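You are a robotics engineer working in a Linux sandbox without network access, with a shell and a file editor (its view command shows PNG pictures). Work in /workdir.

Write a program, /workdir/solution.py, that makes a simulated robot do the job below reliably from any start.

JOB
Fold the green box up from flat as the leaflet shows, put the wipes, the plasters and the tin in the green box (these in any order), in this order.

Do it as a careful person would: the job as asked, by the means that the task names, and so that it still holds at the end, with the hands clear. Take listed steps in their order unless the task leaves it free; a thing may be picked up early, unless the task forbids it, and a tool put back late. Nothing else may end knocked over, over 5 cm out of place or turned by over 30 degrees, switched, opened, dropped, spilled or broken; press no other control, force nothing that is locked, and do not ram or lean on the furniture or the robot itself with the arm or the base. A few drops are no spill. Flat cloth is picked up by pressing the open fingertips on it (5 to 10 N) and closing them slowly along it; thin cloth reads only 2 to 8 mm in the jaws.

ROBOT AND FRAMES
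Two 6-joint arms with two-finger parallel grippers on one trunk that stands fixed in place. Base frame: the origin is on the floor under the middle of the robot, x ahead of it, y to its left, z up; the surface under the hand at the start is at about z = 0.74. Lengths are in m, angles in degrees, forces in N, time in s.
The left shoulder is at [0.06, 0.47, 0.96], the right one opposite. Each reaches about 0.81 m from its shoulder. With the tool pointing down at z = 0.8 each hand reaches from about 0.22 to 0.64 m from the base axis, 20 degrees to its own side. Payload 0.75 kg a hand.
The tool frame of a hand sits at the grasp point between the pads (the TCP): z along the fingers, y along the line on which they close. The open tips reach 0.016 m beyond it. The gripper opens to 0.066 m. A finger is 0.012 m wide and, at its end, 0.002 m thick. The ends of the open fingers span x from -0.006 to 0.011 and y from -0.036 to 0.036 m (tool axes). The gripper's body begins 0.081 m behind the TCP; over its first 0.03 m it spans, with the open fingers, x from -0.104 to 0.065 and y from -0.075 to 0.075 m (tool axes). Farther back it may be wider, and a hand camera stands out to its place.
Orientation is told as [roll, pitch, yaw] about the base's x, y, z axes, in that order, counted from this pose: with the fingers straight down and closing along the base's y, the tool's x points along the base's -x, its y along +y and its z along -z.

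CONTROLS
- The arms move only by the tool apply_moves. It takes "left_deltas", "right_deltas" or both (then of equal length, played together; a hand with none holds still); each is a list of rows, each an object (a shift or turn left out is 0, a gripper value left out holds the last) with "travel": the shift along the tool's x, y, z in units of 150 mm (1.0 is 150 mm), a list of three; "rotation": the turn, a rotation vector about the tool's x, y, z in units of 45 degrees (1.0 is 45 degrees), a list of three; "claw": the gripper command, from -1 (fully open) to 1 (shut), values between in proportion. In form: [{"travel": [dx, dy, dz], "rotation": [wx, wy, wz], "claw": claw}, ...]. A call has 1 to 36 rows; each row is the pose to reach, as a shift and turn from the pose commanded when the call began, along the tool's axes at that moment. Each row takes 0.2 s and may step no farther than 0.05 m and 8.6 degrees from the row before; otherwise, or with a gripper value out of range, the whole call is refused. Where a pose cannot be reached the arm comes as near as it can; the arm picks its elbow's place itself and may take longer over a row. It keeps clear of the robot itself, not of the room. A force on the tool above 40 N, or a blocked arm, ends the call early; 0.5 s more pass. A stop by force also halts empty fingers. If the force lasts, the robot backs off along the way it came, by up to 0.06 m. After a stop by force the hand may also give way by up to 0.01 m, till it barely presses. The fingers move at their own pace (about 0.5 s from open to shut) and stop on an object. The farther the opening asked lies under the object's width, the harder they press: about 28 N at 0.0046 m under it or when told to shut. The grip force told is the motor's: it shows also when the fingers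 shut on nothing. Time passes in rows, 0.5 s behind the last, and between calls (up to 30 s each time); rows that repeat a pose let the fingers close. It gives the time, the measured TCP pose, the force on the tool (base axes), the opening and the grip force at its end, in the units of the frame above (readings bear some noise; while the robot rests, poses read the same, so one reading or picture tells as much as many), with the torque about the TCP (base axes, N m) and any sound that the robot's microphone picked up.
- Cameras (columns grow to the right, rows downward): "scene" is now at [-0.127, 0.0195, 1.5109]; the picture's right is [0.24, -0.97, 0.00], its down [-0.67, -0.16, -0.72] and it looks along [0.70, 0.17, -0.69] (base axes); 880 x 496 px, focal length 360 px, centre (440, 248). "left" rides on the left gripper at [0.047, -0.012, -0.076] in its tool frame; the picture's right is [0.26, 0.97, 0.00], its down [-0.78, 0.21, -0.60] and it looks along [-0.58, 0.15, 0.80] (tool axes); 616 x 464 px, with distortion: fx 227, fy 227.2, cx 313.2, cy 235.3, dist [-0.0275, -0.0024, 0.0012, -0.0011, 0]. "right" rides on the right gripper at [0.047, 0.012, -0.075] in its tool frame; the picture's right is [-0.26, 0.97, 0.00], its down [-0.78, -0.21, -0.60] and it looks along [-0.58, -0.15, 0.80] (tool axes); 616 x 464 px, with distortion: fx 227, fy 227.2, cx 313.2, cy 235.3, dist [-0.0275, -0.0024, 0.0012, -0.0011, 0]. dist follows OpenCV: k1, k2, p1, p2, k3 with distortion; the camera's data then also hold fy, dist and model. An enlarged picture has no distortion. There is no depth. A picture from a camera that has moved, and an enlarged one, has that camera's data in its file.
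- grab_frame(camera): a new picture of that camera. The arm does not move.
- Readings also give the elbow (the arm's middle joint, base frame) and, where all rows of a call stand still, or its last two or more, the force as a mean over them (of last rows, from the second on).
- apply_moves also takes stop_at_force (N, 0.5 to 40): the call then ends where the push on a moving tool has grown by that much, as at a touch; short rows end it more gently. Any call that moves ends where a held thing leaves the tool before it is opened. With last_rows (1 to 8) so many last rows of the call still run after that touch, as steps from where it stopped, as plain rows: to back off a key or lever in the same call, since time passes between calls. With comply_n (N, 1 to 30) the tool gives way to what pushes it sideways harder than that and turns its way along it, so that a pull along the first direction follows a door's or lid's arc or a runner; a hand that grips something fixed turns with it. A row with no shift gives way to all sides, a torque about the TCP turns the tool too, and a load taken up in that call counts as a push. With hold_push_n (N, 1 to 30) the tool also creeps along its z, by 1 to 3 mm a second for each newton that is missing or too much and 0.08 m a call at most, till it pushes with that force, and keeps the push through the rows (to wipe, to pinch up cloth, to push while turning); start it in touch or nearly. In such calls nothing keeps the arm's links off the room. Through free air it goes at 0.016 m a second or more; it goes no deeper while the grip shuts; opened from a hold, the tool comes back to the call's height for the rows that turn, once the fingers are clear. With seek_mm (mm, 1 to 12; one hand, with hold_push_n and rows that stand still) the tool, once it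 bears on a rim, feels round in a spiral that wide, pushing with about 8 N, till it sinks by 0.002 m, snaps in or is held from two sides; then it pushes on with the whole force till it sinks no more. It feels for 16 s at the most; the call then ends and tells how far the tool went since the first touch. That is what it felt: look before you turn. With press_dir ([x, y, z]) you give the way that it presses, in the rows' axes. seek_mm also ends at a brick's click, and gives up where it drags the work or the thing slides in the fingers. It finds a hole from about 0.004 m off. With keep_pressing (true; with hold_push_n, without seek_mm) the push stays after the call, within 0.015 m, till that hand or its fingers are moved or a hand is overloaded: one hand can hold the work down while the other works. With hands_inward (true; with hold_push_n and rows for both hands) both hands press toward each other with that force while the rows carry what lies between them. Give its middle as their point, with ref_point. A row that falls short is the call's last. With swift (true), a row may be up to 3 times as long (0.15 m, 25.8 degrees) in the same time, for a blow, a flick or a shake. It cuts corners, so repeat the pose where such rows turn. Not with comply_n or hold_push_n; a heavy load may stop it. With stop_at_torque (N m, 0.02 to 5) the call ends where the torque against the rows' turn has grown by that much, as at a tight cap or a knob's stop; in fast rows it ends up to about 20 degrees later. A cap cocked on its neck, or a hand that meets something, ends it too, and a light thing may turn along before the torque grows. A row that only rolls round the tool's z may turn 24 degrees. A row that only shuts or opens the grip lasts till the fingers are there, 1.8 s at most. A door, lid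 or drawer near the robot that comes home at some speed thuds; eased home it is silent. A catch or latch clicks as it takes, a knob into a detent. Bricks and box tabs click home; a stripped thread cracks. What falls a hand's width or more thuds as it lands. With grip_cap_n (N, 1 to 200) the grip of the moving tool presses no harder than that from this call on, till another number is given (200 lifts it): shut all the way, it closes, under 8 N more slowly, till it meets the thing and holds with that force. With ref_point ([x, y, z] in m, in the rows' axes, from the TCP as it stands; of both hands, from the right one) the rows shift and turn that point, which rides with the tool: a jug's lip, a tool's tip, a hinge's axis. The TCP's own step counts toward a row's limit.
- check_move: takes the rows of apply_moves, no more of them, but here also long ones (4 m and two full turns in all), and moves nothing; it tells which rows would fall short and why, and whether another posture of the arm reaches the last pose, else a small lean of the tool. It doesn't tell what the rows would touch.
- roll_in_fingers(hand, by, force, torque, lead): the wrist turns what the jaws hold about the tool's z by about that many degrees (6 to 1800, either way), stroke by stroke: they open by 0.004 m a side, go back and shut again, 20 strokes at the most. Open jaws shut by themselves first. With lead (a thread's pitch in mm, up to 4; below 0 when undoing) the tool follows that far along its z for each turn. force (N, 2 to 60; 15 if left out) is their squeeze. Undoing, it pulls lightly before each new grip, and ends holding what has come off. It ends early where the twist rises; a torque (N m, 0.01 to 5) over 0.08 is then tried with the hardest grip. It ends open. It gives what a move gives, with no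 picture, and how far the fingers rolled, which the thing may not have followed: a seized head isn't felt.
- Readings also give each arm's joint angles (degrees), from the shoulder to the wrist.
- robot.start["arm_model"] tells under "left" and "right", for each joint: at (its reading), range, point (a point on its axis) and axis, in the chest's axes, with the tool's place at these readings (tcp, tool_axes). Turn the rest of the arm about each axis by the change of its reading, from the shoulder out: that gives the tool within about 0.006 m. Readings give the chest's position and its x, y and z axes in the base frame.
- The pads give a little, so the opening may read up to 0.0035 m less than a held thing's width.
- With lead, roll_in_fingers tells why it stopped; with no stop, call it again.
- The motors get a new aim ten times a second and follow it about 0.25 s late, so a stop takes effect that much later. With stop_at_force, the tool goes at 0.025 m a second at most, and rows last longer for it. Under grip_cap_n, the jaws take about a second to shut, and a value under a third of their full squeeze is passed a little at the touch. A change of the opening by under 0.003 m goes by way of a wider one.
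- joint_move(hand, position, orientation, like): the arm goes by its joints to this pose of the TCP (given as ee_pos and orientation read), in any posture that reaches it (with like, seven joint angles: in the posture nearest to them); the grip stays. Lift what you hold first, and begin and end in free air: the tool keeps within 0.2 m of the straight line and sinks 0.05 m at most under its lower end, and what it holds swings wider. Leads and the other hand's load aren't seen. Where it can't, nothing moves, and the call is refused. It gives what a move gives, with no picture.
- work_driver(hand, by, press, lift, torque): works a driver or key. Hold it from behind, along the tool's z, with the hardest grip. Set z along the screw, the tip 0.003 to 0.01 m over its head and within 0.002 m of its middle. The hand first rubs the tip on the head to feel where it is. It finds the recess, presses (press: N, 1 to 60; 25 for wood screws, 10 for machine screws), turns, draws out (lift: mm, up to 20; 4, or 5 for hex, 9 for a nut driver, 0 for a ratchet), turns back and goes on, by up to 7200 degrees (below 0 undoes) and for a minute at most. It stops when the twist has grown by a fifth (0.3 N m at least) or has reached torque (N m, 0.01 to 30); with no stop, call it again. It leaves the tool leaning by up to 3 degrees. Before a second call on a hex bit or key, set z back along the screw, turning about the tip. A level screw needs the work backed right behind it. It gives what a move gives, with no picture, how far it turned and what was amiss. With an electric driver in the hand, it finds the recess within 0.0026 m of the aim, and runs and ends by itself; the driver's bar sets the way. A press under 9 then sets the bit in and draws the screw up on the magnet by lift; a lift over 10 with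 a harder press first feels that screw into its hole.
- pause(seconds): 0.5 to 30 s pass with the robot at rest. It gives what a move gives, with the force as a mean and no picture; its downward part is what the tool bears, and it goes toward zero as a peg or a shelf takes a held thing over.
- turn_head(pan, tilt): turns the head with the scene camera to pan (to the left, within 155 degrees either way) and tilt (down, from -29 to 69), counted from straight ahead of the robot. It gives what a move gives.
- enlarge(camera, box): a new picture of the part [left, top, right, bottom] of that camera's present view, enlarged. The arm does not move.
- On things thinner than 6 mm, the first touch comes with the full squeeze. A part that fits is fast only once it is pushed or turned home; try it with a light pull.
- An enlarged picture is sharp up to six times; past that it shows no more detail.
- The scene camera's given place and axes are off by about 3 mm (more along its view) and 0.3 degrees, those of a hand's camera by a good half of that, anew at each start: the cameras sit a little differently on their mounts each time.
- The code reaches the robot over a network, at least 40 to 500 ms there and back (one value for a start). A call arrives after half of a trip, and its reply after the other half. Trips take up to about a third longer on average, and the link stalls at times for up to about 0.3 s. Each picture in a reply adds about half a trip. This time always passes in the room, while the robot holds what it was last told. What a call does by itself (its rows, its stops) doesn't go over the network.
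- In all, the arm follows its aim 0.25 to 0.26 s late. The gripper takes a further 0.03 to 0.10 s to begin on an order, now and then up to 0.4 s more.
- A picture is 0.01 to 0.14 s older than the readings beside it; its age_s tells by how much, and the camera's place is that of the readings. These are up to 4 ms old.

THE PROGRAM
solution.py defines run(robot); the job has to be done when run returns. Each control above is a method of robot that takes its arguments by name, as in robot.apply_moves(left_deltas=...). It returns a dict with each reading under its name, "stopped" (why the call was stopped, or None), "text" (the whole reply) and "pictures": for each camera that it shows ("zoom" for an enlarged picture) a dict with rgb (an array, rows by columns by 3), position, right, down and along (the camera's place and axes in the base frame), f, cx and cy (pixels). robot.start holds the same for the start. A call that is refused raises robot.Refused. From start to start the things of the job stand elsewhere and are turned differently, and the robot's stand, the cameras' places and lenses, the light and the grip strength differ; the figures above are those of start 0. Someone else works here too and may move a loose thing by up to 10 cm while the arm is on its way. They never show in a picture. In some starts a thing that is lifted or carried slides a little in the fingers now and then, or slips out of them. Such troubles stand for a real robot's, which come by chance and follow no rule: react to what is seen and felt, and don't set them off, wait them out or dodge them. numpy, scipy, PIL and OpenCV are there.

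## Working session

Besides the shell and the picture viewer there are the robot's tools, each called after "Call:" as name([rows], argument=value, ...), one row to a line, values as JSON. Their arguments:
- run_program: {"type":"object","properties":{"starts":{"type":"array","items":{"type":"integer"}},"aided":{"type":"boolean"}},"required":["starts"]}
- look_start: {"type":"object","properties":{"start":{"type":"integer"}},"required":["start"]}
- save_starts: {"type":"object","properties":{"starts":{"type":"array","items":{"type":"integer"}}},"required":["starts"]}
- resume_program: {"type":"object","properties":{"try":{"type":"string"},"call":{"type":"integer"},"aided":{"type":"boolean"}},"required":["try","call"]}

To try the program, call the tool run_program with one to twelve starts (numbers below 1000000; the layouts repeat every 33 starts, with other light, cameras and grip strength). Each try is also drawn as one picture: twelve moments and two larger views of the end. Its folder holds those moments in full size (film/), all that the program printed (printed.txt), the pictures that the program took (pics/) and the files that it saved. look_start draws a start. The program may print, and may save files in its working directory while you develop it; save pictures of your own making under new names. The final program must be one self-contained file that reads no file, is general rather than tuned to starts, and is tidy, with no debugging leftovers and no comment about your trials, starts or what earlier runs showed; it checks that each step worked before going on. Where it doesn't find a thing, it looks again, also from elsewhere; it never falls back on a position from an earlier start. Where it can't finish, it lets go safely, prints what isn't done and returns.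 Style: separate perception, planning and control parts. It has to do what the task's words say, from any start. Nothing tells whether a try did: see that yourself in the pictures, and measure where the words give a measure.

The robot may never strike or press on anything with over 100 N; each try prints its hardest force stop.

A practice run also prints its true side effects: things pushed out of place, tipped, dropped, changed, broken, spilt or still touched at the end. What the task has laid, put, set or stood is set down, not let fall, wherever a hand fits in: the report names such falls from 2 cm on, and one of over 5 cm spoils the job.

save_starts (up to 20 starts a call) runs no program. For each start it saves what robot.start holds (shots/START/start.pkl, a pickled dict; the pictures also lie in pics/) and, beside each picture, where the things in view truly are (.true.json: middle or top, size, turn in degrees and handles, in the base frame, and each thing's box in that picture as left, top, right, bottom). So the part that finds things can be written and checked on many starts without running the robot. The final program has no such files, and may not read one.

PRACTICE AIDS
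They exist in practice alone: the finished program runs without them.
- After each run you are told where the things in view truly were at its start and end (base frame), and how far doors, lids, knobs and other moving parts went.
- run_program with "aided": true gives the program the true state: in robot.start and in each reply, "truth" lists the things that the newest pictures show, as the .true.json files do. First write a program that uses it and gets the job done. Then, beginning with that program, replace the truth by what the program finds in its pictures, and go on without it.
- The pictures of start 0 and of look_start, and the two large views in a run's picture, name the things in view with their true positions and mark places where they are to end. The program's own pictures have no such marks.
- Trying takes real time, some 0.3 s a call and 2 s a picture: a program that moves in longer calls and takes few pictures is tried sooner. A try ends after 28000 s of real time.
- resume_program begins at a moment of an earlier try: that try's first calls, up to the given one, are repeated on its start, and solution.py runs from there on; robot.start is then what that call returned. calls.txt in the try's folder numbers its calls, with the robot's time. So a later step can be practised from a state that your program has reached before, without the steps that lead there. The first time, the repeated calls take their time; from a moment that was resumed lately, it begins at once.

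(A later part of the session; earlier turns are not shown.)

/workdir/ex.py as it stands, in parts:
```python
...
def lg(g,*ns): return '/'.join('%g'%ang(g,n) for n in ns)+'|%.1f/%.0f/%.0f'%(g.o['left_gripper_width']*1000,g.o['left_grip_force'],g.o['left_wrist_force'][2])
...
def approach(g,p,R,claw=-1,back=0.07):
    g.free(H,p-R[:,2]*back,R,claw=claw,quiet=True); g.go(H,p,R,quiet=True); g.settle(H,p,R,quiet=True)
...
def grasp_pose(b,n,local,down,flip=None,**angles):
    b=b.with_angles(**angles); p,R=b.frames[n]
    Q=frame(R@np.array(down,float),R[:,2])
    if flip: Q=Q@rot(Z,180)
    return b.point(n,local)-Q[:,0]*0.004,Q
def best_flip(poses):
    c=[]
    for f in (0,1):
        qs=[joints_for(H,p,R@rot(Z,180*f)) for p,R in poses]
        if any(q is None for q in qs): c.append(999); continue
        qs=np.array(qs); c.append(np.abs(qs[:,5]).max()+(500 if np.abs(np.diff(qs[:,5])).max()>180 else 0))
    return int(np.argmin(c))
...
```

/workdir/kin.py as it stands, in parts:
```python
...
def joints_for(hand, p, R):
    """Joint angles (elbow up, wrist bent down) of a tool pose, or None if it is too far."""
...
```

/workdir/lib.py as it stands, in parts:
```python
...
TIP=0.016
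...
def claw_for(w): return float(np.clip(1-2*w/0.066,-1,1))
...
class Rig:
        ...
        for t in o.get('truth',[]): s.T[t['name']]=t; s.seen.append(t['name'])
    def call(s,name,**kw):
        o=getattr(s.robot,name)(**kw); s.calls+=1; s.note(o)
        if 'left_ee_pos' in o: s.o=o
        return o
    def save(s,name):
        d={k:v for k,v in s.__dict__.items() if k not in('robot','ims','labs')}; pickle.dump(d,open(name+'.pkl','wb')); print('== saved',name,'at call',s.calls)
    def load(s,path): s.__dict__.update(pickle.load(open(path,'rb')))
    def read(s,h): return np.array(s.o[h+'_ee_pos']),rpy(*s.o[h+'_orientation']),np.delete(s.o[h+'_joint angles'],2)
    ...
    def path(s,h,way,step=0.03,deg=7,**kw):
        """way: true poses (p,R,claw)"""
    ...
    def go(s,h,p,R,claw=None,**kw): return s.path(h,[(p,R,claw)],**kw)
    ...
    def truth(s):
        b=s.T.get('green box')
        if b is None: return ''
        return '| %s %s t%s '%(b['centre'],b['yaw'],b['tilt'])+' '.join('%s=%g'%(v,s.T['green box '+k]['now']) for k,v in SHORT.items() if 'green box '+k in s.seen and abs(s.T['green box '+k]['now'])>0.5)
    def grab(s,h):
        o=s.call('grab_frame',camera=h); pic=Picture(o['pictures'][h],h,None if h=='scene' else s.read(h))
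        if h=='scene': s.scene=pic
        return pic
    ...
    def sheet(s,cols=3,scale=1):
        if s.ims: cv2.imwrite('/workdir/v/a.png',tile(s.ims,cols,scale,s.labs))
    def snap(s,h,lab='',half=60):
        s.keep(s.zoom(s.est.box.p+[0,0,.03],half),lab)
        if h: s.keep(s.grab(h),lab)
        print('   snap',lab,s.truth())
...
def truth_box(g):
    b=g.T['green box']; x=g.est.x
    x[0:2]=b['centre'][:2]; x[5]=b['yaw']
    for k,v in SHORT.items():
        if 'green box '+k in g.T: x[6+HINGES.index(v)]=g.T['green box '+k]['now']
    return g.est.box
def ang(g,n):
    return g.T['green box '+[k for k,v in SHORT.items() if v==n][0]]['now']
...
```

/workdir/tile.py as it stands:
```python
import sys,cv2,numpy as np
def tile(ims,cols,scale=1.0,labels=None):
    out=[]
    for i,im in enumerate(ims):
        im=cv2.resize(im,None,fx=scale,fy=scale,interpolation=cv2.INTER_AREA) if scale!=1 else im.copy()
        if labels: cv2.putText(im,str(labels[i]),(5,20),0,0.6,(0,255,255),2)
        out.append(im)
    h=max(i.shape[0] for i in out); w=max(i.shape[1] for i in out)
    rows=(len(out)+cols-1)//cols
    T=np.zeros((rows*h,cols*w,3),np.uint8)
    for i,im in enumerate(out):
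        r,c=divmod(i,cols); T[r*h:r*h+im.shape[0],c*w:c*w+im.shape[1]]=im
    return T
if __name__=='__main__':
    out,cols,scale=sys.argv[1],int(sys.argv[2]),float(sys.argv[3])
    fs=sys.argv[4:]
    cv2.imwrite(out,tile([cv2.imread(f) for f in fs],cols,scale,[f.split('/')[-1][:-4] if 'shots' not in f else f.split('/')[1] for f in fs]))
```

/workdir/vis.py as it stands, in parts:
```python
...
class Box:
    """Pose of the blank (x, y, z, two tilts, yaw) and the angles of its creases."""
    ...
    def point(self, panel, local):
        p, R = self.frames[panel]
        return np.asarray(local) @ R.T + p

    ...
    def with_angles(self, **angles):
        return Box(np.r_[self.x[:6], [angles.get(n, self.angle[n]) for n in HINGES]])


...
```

View /workdir/v/a.png

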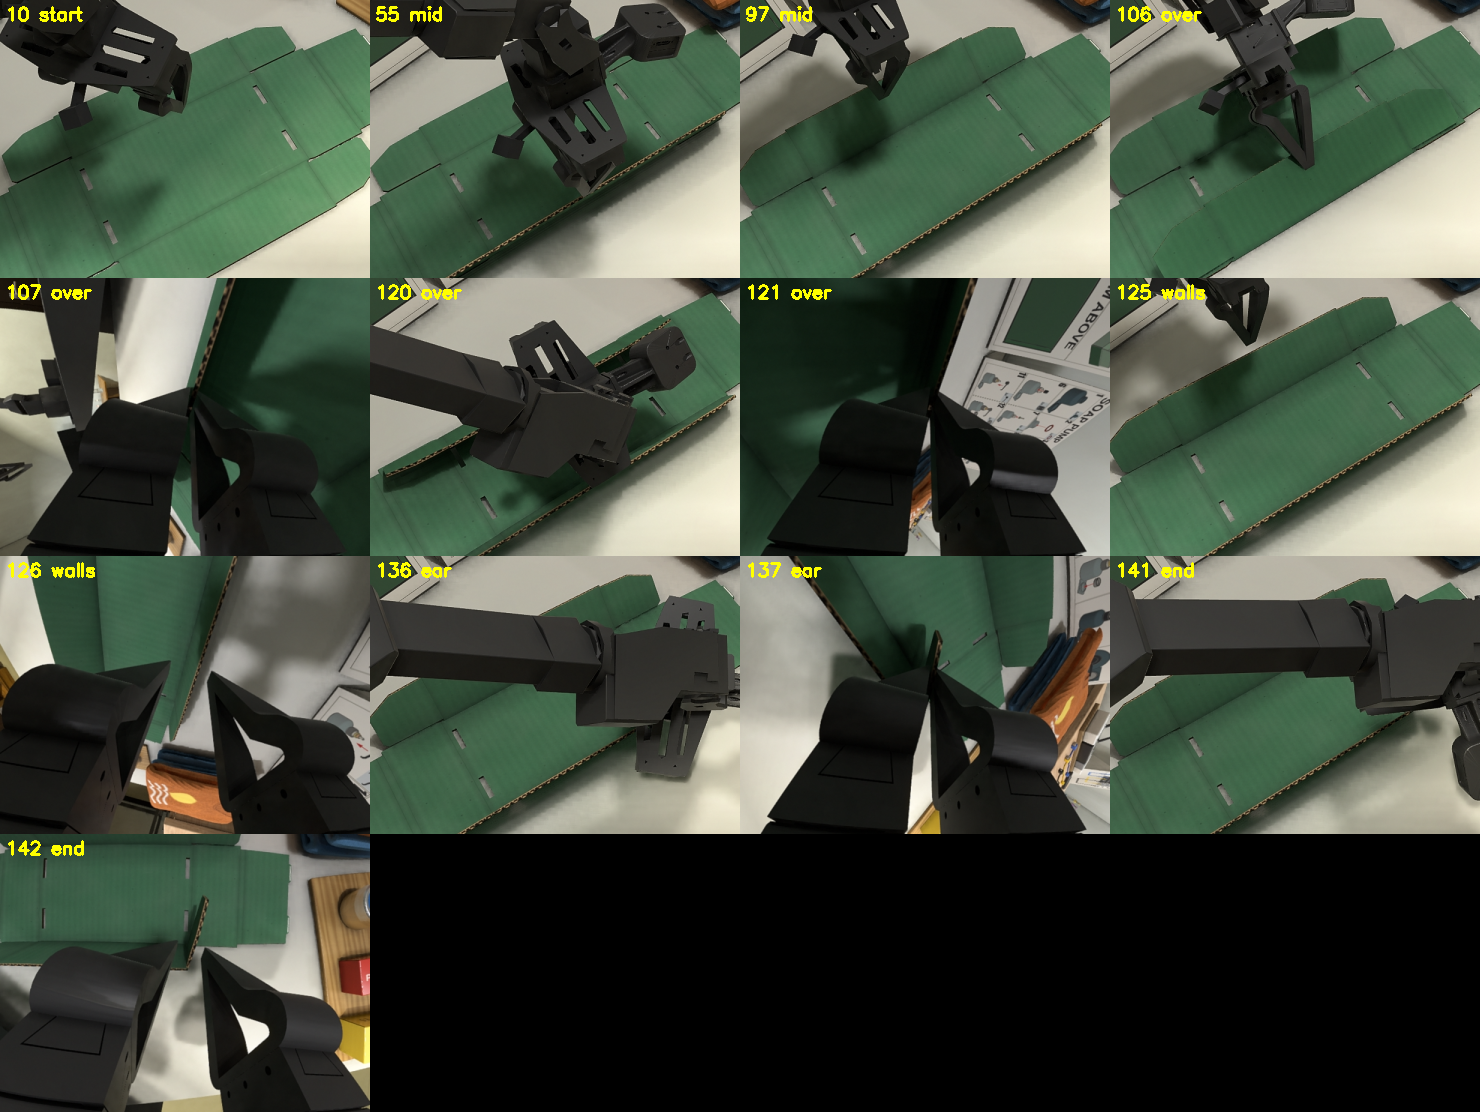

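```bash
cd /workdir
cat >> ex.py <<'E'
def overbend(g,n,top,lean=38,r=0.047,cap=12):
    b=truth_box(g); sy=-1 if n=='F' else 1; a0=ang(g,n)
    def P(a,f=0):
        R=grasp_pose(b,n,[0,0,0],[0,-sy,0],f,**{n:min(a,90+lean)})[1]
        return b.with_angles(**{n:a}).point(n,[0,sy*(0.0615+r),0])-R[:,2]*TIP-R[:,0]*0.004,R
    f=best_flip([P(a) for a in (a0,90,top)])
    approach(g,*P(a0,f),claw=claw_for(0.03),back=0.05)
    g.go(H,*P(a0,f),claw=1,grip_cap_n=cap,quiet=True); L=[lg(g,n)]; last=a0
    for a in (90,90+lean,(90+lean+top)/2,top):
        g.path(H,[(*P(x,f),None) for x in np.linspace(last,a,6)[1:]],quiet=True); L.append(lg(g,n)+' t%g'%g.T['green box']['tilt']); last=a
    g.snap(H,'over')
    rest=0.58*top-6.5+8
    g.path(H,[(*P(x,f),None) for x in np.linspace(top,rest,12)[1:]],quiet=True); L.append(lg(g,n))
    p,R=P(rest,f); g.go(H,p,R,claw=claw_for(0.04),quiet=True); g.go(H,p-R[:,2]*0.05,R,quiet=True)
    print('over',' '.join(L),'->',g.truth())
def ear(g,n,top=155,r=0.039,depth=0.002):
    b=truth_box(g); sy=-1 if n[1]=='F' else 1; sx=-1 if n[0]=='L' else 1; a0=ang(g,n)
    P=lambda a,f=0:grasp_pose(b,n,[sx*(0.095+r),sy*(0.114-depth),0],[0,-sy,0],f,**{n:a})
    f=best_flip([P(a) for a in np.linspace(a0,top,5)])
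    approach(g,*P(a0,f),claw=claw_for(0.024),back=0.05)
    g.go(H,*P(a0,f),claw=1,grip_cap_n=200,quiet=True); L=[lg(g,n,n[1])]
    g.path(H,[(*P(x,f),None) for x in np.linspace(a0,top,22)[1:]],quiet=True); L.append(lg(g,n,n[1])+' y%g'%g.T['green box']['yaw'])
    rest=0.58*top-6.5+8
    g.path(H,[(*P(x,f),None) for x in np.linspace(top,rest,10)[1:]],quiet=True); L.append(lg(g,n,n[1]))
    p,R=P(rest,f); g.go(H,p,R,claw=claw_for(0.024),quiet=True); g.go(H,p-R[:,2]*0.05,R,quiet=True)
    print('ear',' '.join(L),'->',g.truth())
E
cat > solution.py <<'E'
import os,sys
sys.path.insert(0,"/workdir")
from ex import *
def run(robot):
    g=Rig(robot); g.load('/workdir/runs/016_start9/walls.pkl')
    try:
        g.snap(None,'start')
        for n in 'FB':
            overbend(g,n,155)
        g.save('walls')
        for n in ('RF','RB','LF','LB'):
            ear(g,n); g.snap(H,n)
        g.save('ears')
    finally: g.sheet(4,0.6)
E
```

```text
(no output)
```

Call:
resume_program(try="016_start9", call=126, aided=true)

```text
start 9: the program crashed; ended at 290 s after 55 calls; force stops 0; side effects: none; picture: runs/017_start9/film.png
truly, at the start (base frame, m): green box middle [0.352, 0.179, 0.741], turned -60.0 degrees; wipes middle [0.447, -0.154, 0.762], turned -46.0 degrees; green box inside top [0.356, 0.181, 0.743], turned -60.0 degrees; plasters middle [0.501, -0.095, 0.759], turned -42.0 degrees; tin middle [0.555, -0.036, 0.761], turned -42.0 degrees; green box front wall middle [0.273, 0.134, 0.741], turned to 0.0 degrees (shut 90.0, open 0.0); green box right front ear middle [0.335, 0.028, 0.741], turned to 0.0 degrees (shut 90.0, open 0.0); green box left outer wall middle [0.289, 0.289, 0.741], turned to 0.0 degrees (shut 90.0, open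 0.0); green box left front ear middle [0.214, 0.24, 0.741], turned to 0.0 degrees (shut 90.0, open 0.0); green box right inner wall middle [0.447, 0.012, 0.741], turned to 0.0 degrees (shut 90.0, open 0.0); green box back wall middle [0.431, 0.224, 0.741], turned to 0.0 degrees (shut 90.0, open 0.0); small bamboo board middle [0.504, -0.091, 0.743], turned -42.0 degrees; green box left wall top middle [0.273, 0.317, 0.741], turned to 0.0 degrees (shut 90.0, open 0.0); green box right wall top middle [0.431, 0.04, 0.741], turned to 0.0 degrees (shut 90.0, open 0.0); green box right outer wall middle [0.415, 0.068, 0.741], turned to 0.0 degrees (shut 90.0, open 0.0); green box left back ear middle [0.369, 0.329, 0.741], turned to 0.0 degrees (shut 90.0, open 0.0)
truly, at the end (base frame, m): green box middle [0.36, 0.241, 0.741], turned -54.0 degrees; wipes middle [0.447, -0.154, 0.762], turned -46.0 degrees; green box inside top [0.364, 0.244, 0.743], turned -54.0 degrees; plasters middle [0.501, -0.095, 0.759], turned -42.0 degrees; tin middle [0.555, -0.036, 0.761], turned -42.0 degrees; green box left front ear middle [0.235, 0.301, 0.769], turned to -1.1 degrees (shut 90.0, open 0.0); green box left outer wall middle [0.285, 0.345, 0.742], turned to 0.4 degrees (shut 90.0, open 0.0); green box left wall top middle [0.266, 0.371, 0.742], turned to -0.1 degrees (shut 90.0, open 0.0); green box left inner wall middle [0.247, 0.396, 0.742], turned to -0.1 degrees (shut 90.0, open 0.0); green box front wall middle [0.307, 0.203, 0.77], turned to 80.8 degrees (shut 90.0, open 0.0); green box left back ear middle [0.342, 0.38, 0.769], turned to -1.2 degrees (shut 90.0, open 0.0); green box back wall middle [0.414, 0.281, 0.77], turned to 80.5 degrees (shut 90.0, open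 0.0); green box right front ear middle [0.388, 0.136, 0.773], turned to 74.7 degrees (shut 90.0, open 0.0); green box right back ear middle [0.452, 0.183, 0.773], turned to 75.7 degrees (shut 90.0, open 0.0); green box right outer wall middle [0.435, 0.138, 0.742], turned to 0.5 degrees (shut 90.0, open 0.0); green box right wall top middle [0.455, 0.112, 0.742], turned to 0.1 degrees (shut 90.0, open 0.0)
truly, parts that move: green box front wall turns from 90 (shut) to 0 (open) degrees: 0 at the start, 0 to 142.8 on the way, 80.8 at the end; green box right front ear turns from 90 (shut) to 0 (open) degrees: 0 at the start, -12.6 to 144.4 on the way, 74.7 at the end; green box left outer wall turns from 90 (shut) to 0 (open) degrees: 0 at the start, 0 to 1.1 on the way, 0.4 at the end; green box left front ear turns from 90 (shut) to 0 (open) degrees: 0 at the start, -12.6 to 0 on the way, -1.1 at the end; green box right inner wall turns from 90 (shut) to 0 (open) degrees: 0 at the start, -0.1 to 0 on the way, 0 at the end; green box back wall turns from 90 (shut) to 0 (open) degrees: 0 at the start, 0 to 140.9 on the way, 80.5 at the end; green box left wall top turns from 90 (shut) to 0 (open) degrees: 0 at the start, -0.1 to 0 on the way, -0.1 at the end; green box right wall top turns from 90 (shut) to 0 (open) degrees: 0 at the start, -0.1 to 0.1 on the way, 0.1 at the end
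87, 0.222, 0.741] -55.0 t0 F=142.8 B=70.4 LF=-12.6 RF=-12.6 LB=-1.4
over 56.7|2.4/14/3 88.3|2.4/12/3 t0 126.6|2.6/11/4 t0 135.4|3.1/14/11 t0 142.2|4.4/13/18 t0 91.8|2.3/11/8 -> | [0.387, 0.221, 0.741] -55.0 t0 F=81.8 B=70.4 LF=-1.2 RF=-1.2 LB=-1.4
   snap over | [0.386, 0.218, 0.741] -55.0 t0 F=81.6 B=140.9 LF=-1.2 RF=-1.2 LB=-8.5 RB=-8.5
over 70.2|2.1/10/4 88|2.5/11/8 t0 125.3|2.6/11/2 t0 132.8|2.9/11/9 t0 140.4|4.0/13/15 t0 91.3|2.5/11/2 -> | [0.383, 0.223, 0.741] -55.0 t0 F=81.5 B=80.4 LF=-1.2 RF=-1.2 LB=-1.3 RB=-1.2
== saved walls at call 155
ear -0.9/81.3|1.9/31/6 144.4/88.9|2.8/32/8 y-44 82/83.4|1.8/31/3 -> | [0.359, 0.223, 0.742] -45.0 t0 F=80.8 B=80.2 LF=-1.1 RF=74.9 LB=-1.2 RB=-1.2
   snap RF | [0.359, 0.223, 0.742] -45.0 t0 F=80.8 B=80.2 LF=-1.1 RF=74.9 LB=-1.2 RB=-1.2
ear -1.7/80|1.6/31/4 145/83.5|1.9/31/8 y-54 82.7/80.8|2.1/31/1 -> | [0.36, 0.241, 0.741] -54.0 t0 F=80.8 B=80.5 LF=-1.1 RF=74.7 LB=-1.2 RB=75.7
   snap RB | [0.36, 0.241, 0.741] -54.0 t0 F=80.8 B=80.5 LF=-1.1 RF=74.7 LB=-1.2 RB=75.7
181 t 290.1 l tip [-126.   -71.4   47.4] err [-0.9 -5.2 12.1] [-1.2 -0.3 -0.1] F [0.0, 0.3, 0.7] w 0.0241 0.0  [('left hand out of reach, approached as far as the arm can', "row 2 (row 2: the arm would meet the robot's body; short by 0.01 m and 0.0 degrees)")] | [0.36, 0.241, 0.741] -54.0 t0 F=80.8 B=80.5 LF=-1.1 RF=74.7 LB=-1.2 RB=75.7
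Traceback (most recent call last):
  File "solution.py", line 12, in run
    ear(g,n); g.snap(H,n)
    ~~~^^^^^
  File "/workdir/ex.py", line 91, in ear
    approach(g,*P(a0,f),claw=claw_for(0.024),back=0.05)
    ~~~~~~~~^^^^^^^^^^^^^^^^^^^^^^^^^^^^^^^^^^^^^^^^^^^
  File "/workdir/ex.py", line 10, in approach
    g.free(H,p-R[:,2]*back,R,claw=claw,quiet=True); g.go(H,p,R,quiet=True); g.settle(H,p,R,quiet=True)
                                                    ~~~~^^^^^^^^^^^^^^^^^^
  File "/workdir/lib.py", line 51, in go
    def go(s,h,p,R,claw=None,**kw): return s.path(h,[(p,R,claw)],**kw)
                                           ~~~~~~^^^^^^^^^^^^^^^^^^^^^
  File "/workdir/lib.py", line 50, in path
    return s.send(h,P,**kw)
           ~~~~~~^^^^^^^^^^
  File "/workdir/lib.py", line 38, in send
    assert not any('reach' in k for k in s.o)
           ^^^^^^^^^^^^^^^^^^^^^^^^^^^^^^^^^^
AssertionError
```

```bash
cd /workdir
python - <<'E'
import re
s=open('/workdir/lib.py').read()
s=s.replace("""    def call(s,name,**kw):
        o=""","""    def dump(s):
        d={k:v for k,v in s.__dict__.items() if k not in('robot','ims','labs','scene')}; d['o']={k:v for k,v in s.o.items() if k!='pictures'}
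        os.makedirs('st',exist_ok=True); pickle.dump(d,open('st/%d.pkl'%s.calls,'wb'))
    def resume(s,run,call):
        s.load('/workdir/runs/%s/st/%d.pkl'%(run,call)); s.grab('scene'); s.grab('left')
    def call(s,name,**kw):
        s.dump()
        o=""")
open('/workdir/lib.py','w').write(s)
E
cat >> ex.py <<'E'
def wall_grasp(b,n,x,r,pitch,f):
    sy=-1 if n=='F' else 1
    R=grasp_pose(b,n,[0,0,0],[np.sin(np.radians(pitch)),-sy*np.cos(np.radians(pitch)),0],f)[1]
    return b.point(n,[x,sy*(0.0615+r),0])-R[:,2]*TIP-R[:,0]*0.004,R
def slide(g,n,x,y,yaw):
    b=truth_box(g)
    def P(t,f=0):
        v=b.x.copy(); v[[0,1,5]]+=t*(np.array([x,y,yaw])-v[[0,1,5]]); return wall_grasp(Box(v),n,0,0.03,0,f)
    f=best_flip([P(t) for t in (0,.5,1)])
    approach(g,*P(0,f),claw=claw_for(0.03),back=0.05); g.go(H,*P(0,f),claw=1,grip_cap_n=200,quiet=True)
    g.path(H,[(*P(t,f),None) for t in np.linspace(0,1,16)[1:]],quiet=True)
    p,R=P(1,f); g.go(H,p,R,claw=claw_for(0.03),quiet=True); g.go(H,p-R[:,2]*0.06,R,quiet=True); print('slide',g.truth())
def tip_fold(g,m,n,top=100,pitch=40,x=0.02,lift=0.002):
    b=truth_box(g); sx=-1 if m=='L' else 1; O=b.point('base',[sx*0.0983,0,0]); axis=b.R[:,1]*sx
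    def P(a,f=0):
        p,R=wall_grasp(b,n,sx*x,0.022,sx*pitch,f); Q=rot(axis,a)
        return O+Q@(p-O)+Z*lift*min(1,a/20),Q@R
    f=best_flip([P(a) for a in np.linspace(0,top,6)])
    print([np.round(joints_for(H,*P(a,f))) for a in (0,top/2,top)])
    approach(g,*P(0,f),claw=claw_for(0.03),back=0.07); g.go(H,*P(0,f),claw=1,grip_cap_n=200,quiet=True); last=0
    for a in (25,50,75,top):
        g.path(H,[(*P(x,f),None) for x in np.linspace(last,a,6)[1:]]); last=a
        if a in (50,top): g.snap(H,'tip',half=90)
    g.path(H,[(*P(x,f),None) for x in np.linspace(top,0,18)[1:]])
    p,R=P(0,f); g.go(H,p,R,claw=claw_for(0.03),quiet=True); g.go(H,p-R[:,2]*0.08,R,quiet=True); print('tipfold',g.truth())
E
cat > solution.py <<'E'
import os,sys
sys.path.insert(0,"/workdir")
from ex import *
def run(robot):
    g=Rig(robot); g.load('/workdir/runs/017_start9/walls.pkl'); g.calls=180
    try:
        p=[0.40,0.25,0.92]; o=g.call('joint_move',hand=H,position=p,orientation=[0,0,-30]); g.cmd[H]=(np.array(p),rpy(0,0,-30)); print(o['text'][:300])
        g.snap(H,'start')
        slide(g,'B',0.38,0.25,-125)
        for n in ('LF','LB'):
            ear(g,n); g.snap(H,n)
        slide(g,'B',0.38,0.27,-125)
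        g.snap(H,'ears'); g.save('ears')
        tip_fold(g,'R','B')
        g.snap(H,'end'); g.save('end')
    finally: g.dump(); g.sheet(4,0.6)
E
```

```text
(no output)
```

Call:
resume_program(try="017_start9", call=180, aided=true)

```text
start 9: the program ran to its end; ended at 398 s after 68 calls; force stops 0; side effects: none; picture: runs/018_start9/film.png
truly, at the start (base frame, m): green box middle [0.352, 0.179, 0.741], turned -60.0 degrees; wipes middle [0.447, -0.154, 0.762], turned -46.0 degrees; green box inside top [0.356, 0.181, 0.743], turned -60.0 degrees; plasters middle [0.501, -0.095, 0.759], turned -42.0 degrees; tin middle [0.555, -0.036, 0.761], turned -42.0 degrees; green box front wall middle [0.273, 0.134, 0.741], turned to 0.0 degrees (shut 90.0, open 0.0); green box right front ear middle [0.335, 0.028, 0.741], turned to 0.0 degrees (shut 90.0, open 0.0); green box left outer wall middle [0.289, 0.289, 0.741], turned to 0.0 degrees (shut 90.0, open 0.0); green box left front ear middle [0.214, 0.24, 0.741], turned to 0.0 degrees (shut 90.0, open 0.0); green box right inner wall middle [0.447, 0.012, 0.741], turned to 0.0 degrees (shut 90.0, open 0.0); green box back wall middle [0.431, 0.224, 0.741], turned to 0.0 degrees (shut 90.0, open 0.0); small bamboo board middle [0.504, -0.091, 0.743], turned -42.0 degrees; green box left wall top middle [0.273, 0.317, 0.741], turned to 0.0 degrees (shut 90.0, open 0.0); green box right wall top middle [0.431, 0.04, 0.741], turned to 0.0 degrees (shut 90.0, open 0.0); green box right outer wall middle [0.415, 0.068, 0.741], turned to 0.0 degrees (shut 90.0, open 0.0); green box left back ear middle [0.369, 0.329, 0.741], turned to 0.0 degrees (shut 90.0, open 0.0)
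truly, at the end (base frame, m): green box middle [0.373, 0.261, 0.741], turned -124.0 degrees; wipes middle [0.447, -0.154, 0.762], turned -46.0 degrees; green box inside top [0.377, 0.259, 0.743], turned -124.0 degrees; plasters middle [0.501, -0.095, 0.759], turned -42.0 degrees; tin middle [0.555, -0.036, 0.761], turned -42.0 degrees; green box back wall middle [0.43, 0.222, 0.77], turned to 75.5 degrees (shut 90.0, open 0.0); green box left back ear middle [0.467, 0.321, 0.775], turned to 74.5 degrees (shut 90.0, open 0.0); green box left front ear middle [0.395, 0.368, 0.775], turned to 77.4 degrees (shut 90.0, open 0.0); green box left outer wall middle [0.445, 0.366, 0.742], turned to 0.4 degrees (shut 90.0, open 0.0); green box right back ear middle [0.351, 0.153, 0.775], turned to 75.0 degrees (shut 90.0, open 0.0); green box front wall middle [0.317, 0.3, 0.77], turned to 75.9 degrees (shut 90.0, open 0.0); green box left wall top middle [0.464, 0.393, 0.742], turned to 0.1 degrees (shut 90.0, open 0.0); green box right outer wall middle [0.306, 0.163, 0.762], turned to 45.1 degrees (shut 90.0, open 0.0); green box left inner wall middle [0.482, 0.419, 0.742], turned to -0.1 degrees (shut 90.0, open 0.0); green box right front ear middle [0.28, 0.201, 0.775], turned to 74.2 degrees (shut 90.0, open 0.0); green box right wall top middle [0.293, 0.144, 0.785], turned to 1.2 degrees (shut 90.0, open 0.0)
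truly, parts that move: green box front wall turns from 90 (shut) to 0 (open) degrees: 0 at the start, 0 to 142.8 on the way, 75.9 at the end; green box right front ear turns from 90 (shut) to 0 (open) degrees: 0 at the start, -12.6 to 144.4 on the way, 74.2 at the end; green box left outer wall turns from 90 (shut) to 0 (open) degrees: 0 at the start, 0 to 1 on the way, 0.4 at the end; green box left front ear turns from 90 (shut) to 0 (open) degrees: 0 at the start, -12.6 to 148.4 on the way, 77.4 at the end; green box right inner wall turns from 90 (shut) to 0 (open) degrees: 0 at the start, 0 to 2.7 on the way, 1.2 at the end; green box back wall turns from 90 (shut) to 0 (open) degrees: 0 at the start, 0 to 140.9 on the way, 75.5 at the end; green box left wall top turns from 90 (shut) to 0 (open) degrees: 0 at the start, -0.8 to 0.1 on the way, 0.1 at the end; green box right wall top turns from 90 (shut) to 0 (open) degrees: 0 at the start, 0 to 4.9 on the way, 1.2 at the end
75.7
slide | [0.378, 0.25, 0.741] -125.0 t0 F=80.8 B=80 LF=-1.1 RF=74.7 LB=-1.2 RB=75.6
ear -0.7/80.7|1.8/31/0 148.4/84|2.1/31/5 y-131 86.8/81.4|2.0/31/1 -> | [0.366, 0.251, 0.741] -130.0 t0 F=81.5 B=80 LF=77.8 RF=74.6 LB=-1.2 RB=75.5
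   snap LF | [0.366, 0.251, 0.741] -130.0 t0 F=81.5 B=80 LF=77.8 RF=74.6 LB=-1.2 RB=75.5
ear -1.6/79.4|1.7/31/-0 143.1/79.7|1.7/31/1 y-119 80.1/79.6|1.7/31/-1 -> | [0.374, 0.23, 0.742] -118.0 t0 F=81.4 B=79.5 LF=77.5 RF=74.6 LB=74.7 RB=75.4 Ro=0.8
   snap LB | [0.374, 0.23, 0.742] -118.0 t0 F=81.4 B=79.5 LF=77.5 RF=74.6 LB=74.7 RB=75.4 Ro=0.8
slide | [0.377, 0.263, 0.741] -124.0 t0 F=81.4 B=79.1 LF=77.5 RF=74.6 LB=74.5 RB=75.4 Ro=0.6
   snap ears | [0.377, 0.263, 0.741] -124.0 t0 F=81.4 B=79.1 LF=77.5 RF=74.6 LB=74.5 RB=75.4 Ro=0.6
== saved ears at call 229
[array([  20.,   47.,   83.,   37.,   75., -118.]), array([ 46.,  35.,  83.,  -8.,  72., -67.]), array([ 67.,  63.,  50., -42., 110., -43.])]
236 t 383.4 l tip [39.9 66.1 54.3] err [ 0.4  0.4 -2.9] [-0.3  0.6  0. ] F [4.2, -2.3, -0.2] w 0.0017 31.5   | [0.372, 0.253, 0.787] -124.0 t24 F=81.3 B=78.5 LF=77.4 RF=74.4 LB=74.5 RB=75.2 Lt=-0.8 Ro=20.2 Rt=3 Ri=1.5
237 t 385.2 l tip [68.5 63.9 77.8] err [-2.   1.2  1.3] [-0.  -0.1  0.1] F [-1.6, 1.2, 1.0] w 0.0017 31.3   | [0.354, 0.231, 0.823] -124.0 t50 F=79.7 B=79 LF=77.4 RF=75.6 LB=74.5 RB=75 Lt=-0.8 Ro=43.3 Rt=3.9 Ri=2.5
   snap tip | [0.354, 0.231, 0.823] -124.0 t50 F=79.7 B=79 LF=77.4 RF=75.6 LB=74.5 RB=75 Lt=-0.8 Ro=43.2 Rt=3.9 Ri=2.6
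240 t 387.8 l tip [100.5  64.3  85.7] err [-0.6  2.5  3.5] [-0.3 -0.   0.1] F [-3.3, 2.5, 0.7] w 0.0017 30.4   | [0.333, 0.201, 0.843] -124.0 t74 F=76.2 B=79.1 LF=77.4 RF=82.6 LB=74.5 RB=83.7 Lt=-0.8 Ro=67.7 Rt=3.9 Ri=2.7
241 t 389.5 l tip [133.   66.1  78.7] err [1.1 1.8 5.3] [-0.  -0.2  0.1] F [-3.0, 4.6, 4.6] w 0.0017 30.9   | [0.311, 0.166, 0.845] 56.0 t99 F=76.1 B=78.4 LF=77.4 RF=102.2 LB=74.5 RB=104.9 Lt=-0.8 Ro=93.1 Rt=4.9 Ri=1.5
   snap tip | [0.312, 0.166, 0.845] 55.0 t100 F=76.1 B=77.8 LF=77.4 RF=102.9 LB=74.5 RB=105 Lt=-0.8 Ro=93.3 Rt=4.9 Ri=1.5
244 t 394.5 l tip [23.6 63.  28.3] err [-3.1  1.2  2.8] [ 0.3 -0.4 -0. ] F [-3.5, 1.5, 1.1] w 0.0017 30.9   | [0.375, 0.263, 0.745] -124.0 t3 F=75.9 B=75.6 LF=77.4 RF=74.2 LB=74.5 RB=75 Lo=1 Ro=45.5 Rt=1.2 Ri=1.3
tipfold | [0.373, 0.261, 0.741] -124.0 t0 F=75.9 B=75.5 LF=77.4 RF=74.2 LB=74.5 RB=75 Ro=45.1 Rt=1.2
   snap end | [0.373, 0.261, 0.741] -124.0 t0 F=75.9 B=75.5 LF=77.4 RF=74.2 LB=74.5 RB=75 Ro=45.1 Rt=1.2
== saved end at call 248
```

View /workdir/v/a.png

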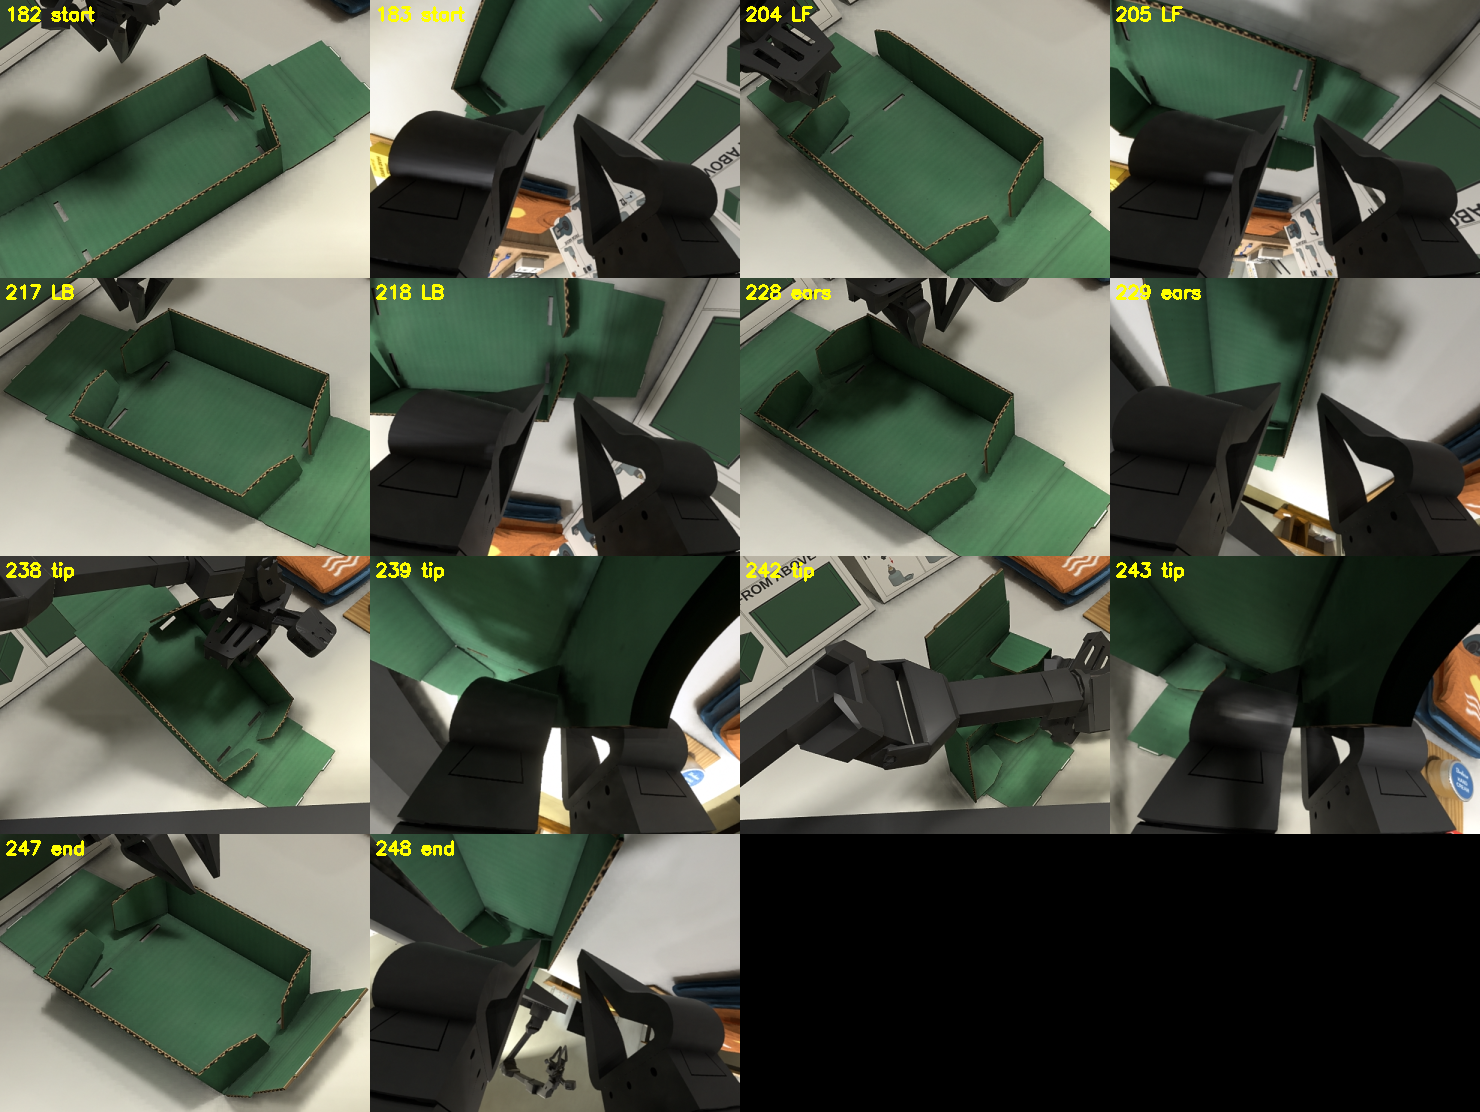

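```bash
cd /workdir
cat > solution.py <<'E'
import os,sys
sys.path.insert(0,"/workdir")
from ex import *
def run(robot):
    g=Rig(robot); g.resume('018_start9',248)
    try:
        n='LF'
        b=truth_box(g); sy=-1; sx=-1; a0=ang(g,n); top=140
        P=lambda a,f=0:grasp_pose(b,n,[sx*(0.095+0.039),sy*(0.112),0],[0,-sy,0],f,**{n:a})
        f=best_flip([P(a) for a in np.linspace(a0,top,5)])
        approach(g,*P(a0,f),claw=claw_for(0.024),back=0.05)
        for hold in (0,0,0,10,30):
            a0=ang(g,n)
            g.go(H,*P(a0,f),claw=1,grip_cap_n=200,quiet=True)
            g.path(H,[(*P(x,f),None) for x in np.linspace(a0,top,10)[1:]],quiet=True); L=[lg(g,n)]
            if hold: g.call('pause',seconds=hold); L.append(lg(g,n))
            g.path(H,[(*P(x,f),None) for x in np.linspace(top,a0+25,6)[1:]],quiet=True); L.append(lg(g,n))
            g.go(H,*P(a0+10,f),claw=claw_for(0.045),quiet=True); g.go(H,*P(a0+5,f),quiet=True)
            print(hold,L,g.truth())
    finally: g.dump(); g.sheet(4,0.6)
E
```

```text
(no output)
```

Call:
resume_program(try="018_start9", call=248, aided=true)

```text
start 9: the program ran to its end; ended at 493 s after 34 calls; force stops 0; side effects: none; picture: runs/019_start9/film.png
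truly, at the start (base frame, m): green box middle [0.352, 0.179, 0.741], turned -60.0 degrees; wipes middle [0.447, -0.154, 0.762], turned -46.0 degrees; green box inside top [0.356, 0.181, 0.743], turned -60.0 degrees; plasters middle [0.501, -0.095, 0.759], turned -42.0 degrees; tin middle [0.555, -0.036, 0.761], turned -42.0 degrees; green box front wall middle [0.273, 0.134, 0.741], turned to 0.0 degrees (shut 90.0, open 0.0); green box right front ear middle [0.335, 0.028, 0.741], turned to 0.0 degrees (shut 90.0, open 0.0); green box left outer wall middle [0.289, 0.289, 0.741], turned to 0.0 degrees (shut 90.0, open 0.0); green box left front ear middle [0.214, 0.24, 0.741], turned to 0.0 degrees (shut 90.0, open 0.0); green box right inner wall middle [0.447, 0.012, 0.741], turned to 0.0 degrees (shut 90.0, open 0.0); green box back wall middle [0.431, 0.224, 0.741], turned to 0.0 degrees (shut 90.0, open 0.0); small bamboo board middle [0.504, -0.091, 0.743], turned -42.0 degrees; green box left wall top middle [0.273, 0.317, 0.741], turned to 0.0 degrees (shut 90.0, open 0.0); green box right wall top middle [0.431, 0.04, 0.741], turned to 0.0 degrees (shut 90.0, open 0.0); green box right outer wall middle [0.415, 0.068, 0.741], turned to 0.0 degrees (shut 90.0, open 0.0); green box left back ear middle [0.369, 0.329, 0.741], turned to 0.0 degrees (shut 90.0, open 0.0)
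truly, at the end (base frame, m): green box middle [0.374, 0.263, 0.741], turned -123.0 degrees; wipes middle [0.447, -0.154, 0.762], turned -46.0 degrees; green box inside top [0.377, 0.261, 0.743], turned -123.0 degrees; plasters middle [0.501, -0.095, 0.759], turned -42.0 degrees; tin middle [0.555, -0.036, 0.761], turned -42.0 degrees; green box left front ear middle [0.394, 0.37, 0.775], turned to 79.6 degrees (shut 90.0, open 0.0); green box left outer wall middle [0.444, 0.37, 0.742], turned to 0.0 degrees (shut 90.0, open 0.0); green box left back ear middle [0.466, 0.325, 0.775], turned to 74.3 degrees (shut 90.0, open 0.0); green box left wall top middle [0.462, 0.397, 0.742], turned to 0.0 degrees (shut 90.0, open 0.0); green box front wall middle [0.317, 0.301, 0.77], turned to 75.9 degrees (shut 90.0, open 0.0); green box left inner wall middle [0.48, 0.423, 0.742], turned to -0.1 degrees (shut 90.0, open 0.0); green box back wall middle [0.432, 0.225, 0.77], turned to 75.5 degrees (shut 90.0, open 0.0); green box right front ear middle [0.282, 0.202, 0.775], turned to 74.1 degrees (shut 90.0, open 0.0); green box right back ear middle [0.354, 0.155, 0.775], turned to 74.9 degrees (shut 90.0, open 0.0); green box right outer wall middle [0.308, 0.164, 0.762], turned to 43.6 degrees (shut 90.0, open 0.0); box leaflet middle [0.475, 0.593, 0.873], turned -39.0 degrees
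truly, parts that move: green box front wall turns from 90 (shut) to 0 (open) degrees: 0 at the start, 0 to 84 on the way, 75.9 at the end; green box right front ear turns from 90 (shut) to 0 (open) degrees: 0 at the start, 0 to 102.9 on the way, 74.1 at the end; green box left outer wall turns from 90 (shut) to 0 (open) degrees: 0 at the start, 0 to 1 on the way, 0 at the end; green box left front ear turns from 90 (shut) to 0 (open) degrees: 0 at the start, -1.1 to 148.4 on the way, 79.6 at the end; green box right inner wall turns from 90 (shut) to 0 (open) degrees: 0 at the start, 0 to 2.7 on the way, 1.2 at the end; green box back wall turns from 90 (shut) to 0 (open) degrees: 0 at the start, 0 to 80.5 on the way, 75.5 at the end; green box left wall top turns from 90 (shut) to 0 (open) degrees: 0 at the start, -0.8 to 0.1 on the way, 0 at the end; green box right wall top turns from 90 (shut) to 0 (open) degrees: 0 at the start, 0 to 4.9 on the way, 1.1 at the end
0 ['137.8|2.1/31/2', '100.9|2.1/31/0'] | [0.371, 0.261, 0.741] -126.0 t0 F=75.6 B=75.5 LF=77.8 RF=74.2 LB=74.4 RB=75 Ro=44.9
0 ['136.8|1.9/31/5', '102|1.8/31/2'] | [0.372, 0.261, 0.741] -125.0 t0 F=76 B=75.5 LF=77.9 RF=74.2 LB=74.4 RB=75 Ro=44.6
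0 ['137.5|2.2/31/2', '102.2|2.0/31/0'] | [0.372, 0.261, 0.741] -125.0 t0 F=76 B=75.5 LF=77.9 RF=74.2 LB=74.4 RB=75 Ro=44.4
10 ['137.7|2.1/31/4', '138.5|2.0/31/2', '103.1|2.1/31/1'] | [0.373, 0.262, 0.742] -124.0 t0 F=76.3 B=75.5 LF=78.8 RF=74.1 LB=74.3 RB=74.9 Ro=43.8
30 ['138.6|1.8/31/5', '139.1|1.9/31/0', '104.9|1.9/31/2'] | [0.374, 0.263, 0.741] -123.0 t0 F=75.9 B=75.5 LF=79.6 RF=74.1 LB=74.3 RB=74.9 Ro=43.6
```

```bash
cd /workdir
cat >> ex.py <<'E'
def end_state(b,m,psi,omax=90):
    a=[b.angle[m+k] for k in 'oti']; 
    o=min(omax,a[0]+(psi-sum(a))*0.4); t=(psi-o)/2
    return b.with_angles(**{m+'o':o,m+'t':t,m+'i':t})
def roll_over(g,m,top=240,lean=48,r=0.044,cap=10):
    b=truth_box(g); sx=-1 if m=='L' else 1; n=m+'i'; a0=sum(b.angle[m+k] for k in 'oti'); ns=[m+k for k in 'oti']
    def P(a,f=0):
        R=grasp_pose(end_state(b,m,min(a,90+lean)),n,[0,0,0],[-sx,0,0],f)[1]
        return end_state(b,m,a).point(n,[sx*(0.1632+r),0,0])-R[:,2]*TIP-R[:,0]*0.004,R
    f=best_flip([P(a) for a in (a0,90,top)]); print([np.round(joints_for(H,*P(a,f))) for a in (a0,90,140,top)])
    approach(g,*P(a0,f),claw=claw_for(0.03),back=0.04)
    g.go(H,*P(a0,f),claw=1,grip_cap_n=cap); last=a0
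    for a in (90,90+lean,165,190,215,top):
        g.path(H,[(*P(x,f),None) for x in np.linspace(last,a,7)[1:]]); last=a
        if a in (90+lean,190,top): g.snap(H,'roll')
    return P,f
E
cat > solution.py <<'E'
import os,sys
sys.path.insert(0,"/workdir")
from ex import *
def run(robot):
    g=Rig(robot); g.resume('018_start9',248)
    try:
        slide(g,'B',0.41,0.29,-125); g.snap(None,'slid'); g.save('slid')
        P,f=roll_over(g,'R')
        g.save('down')
        g.path(H,[(*P(x,f),None) for x in np.linspace(240,140,12)[1:]])
        p,R=P(135,f); g.go(H,p,R,claw=claw_for(0.04)); g.go(H,p-R[:,2]*0.05,R); g.snap(H,'rest')
    finally: g.dump(); g.sheet(4,0.6)
E
```

```text
(no output)
```

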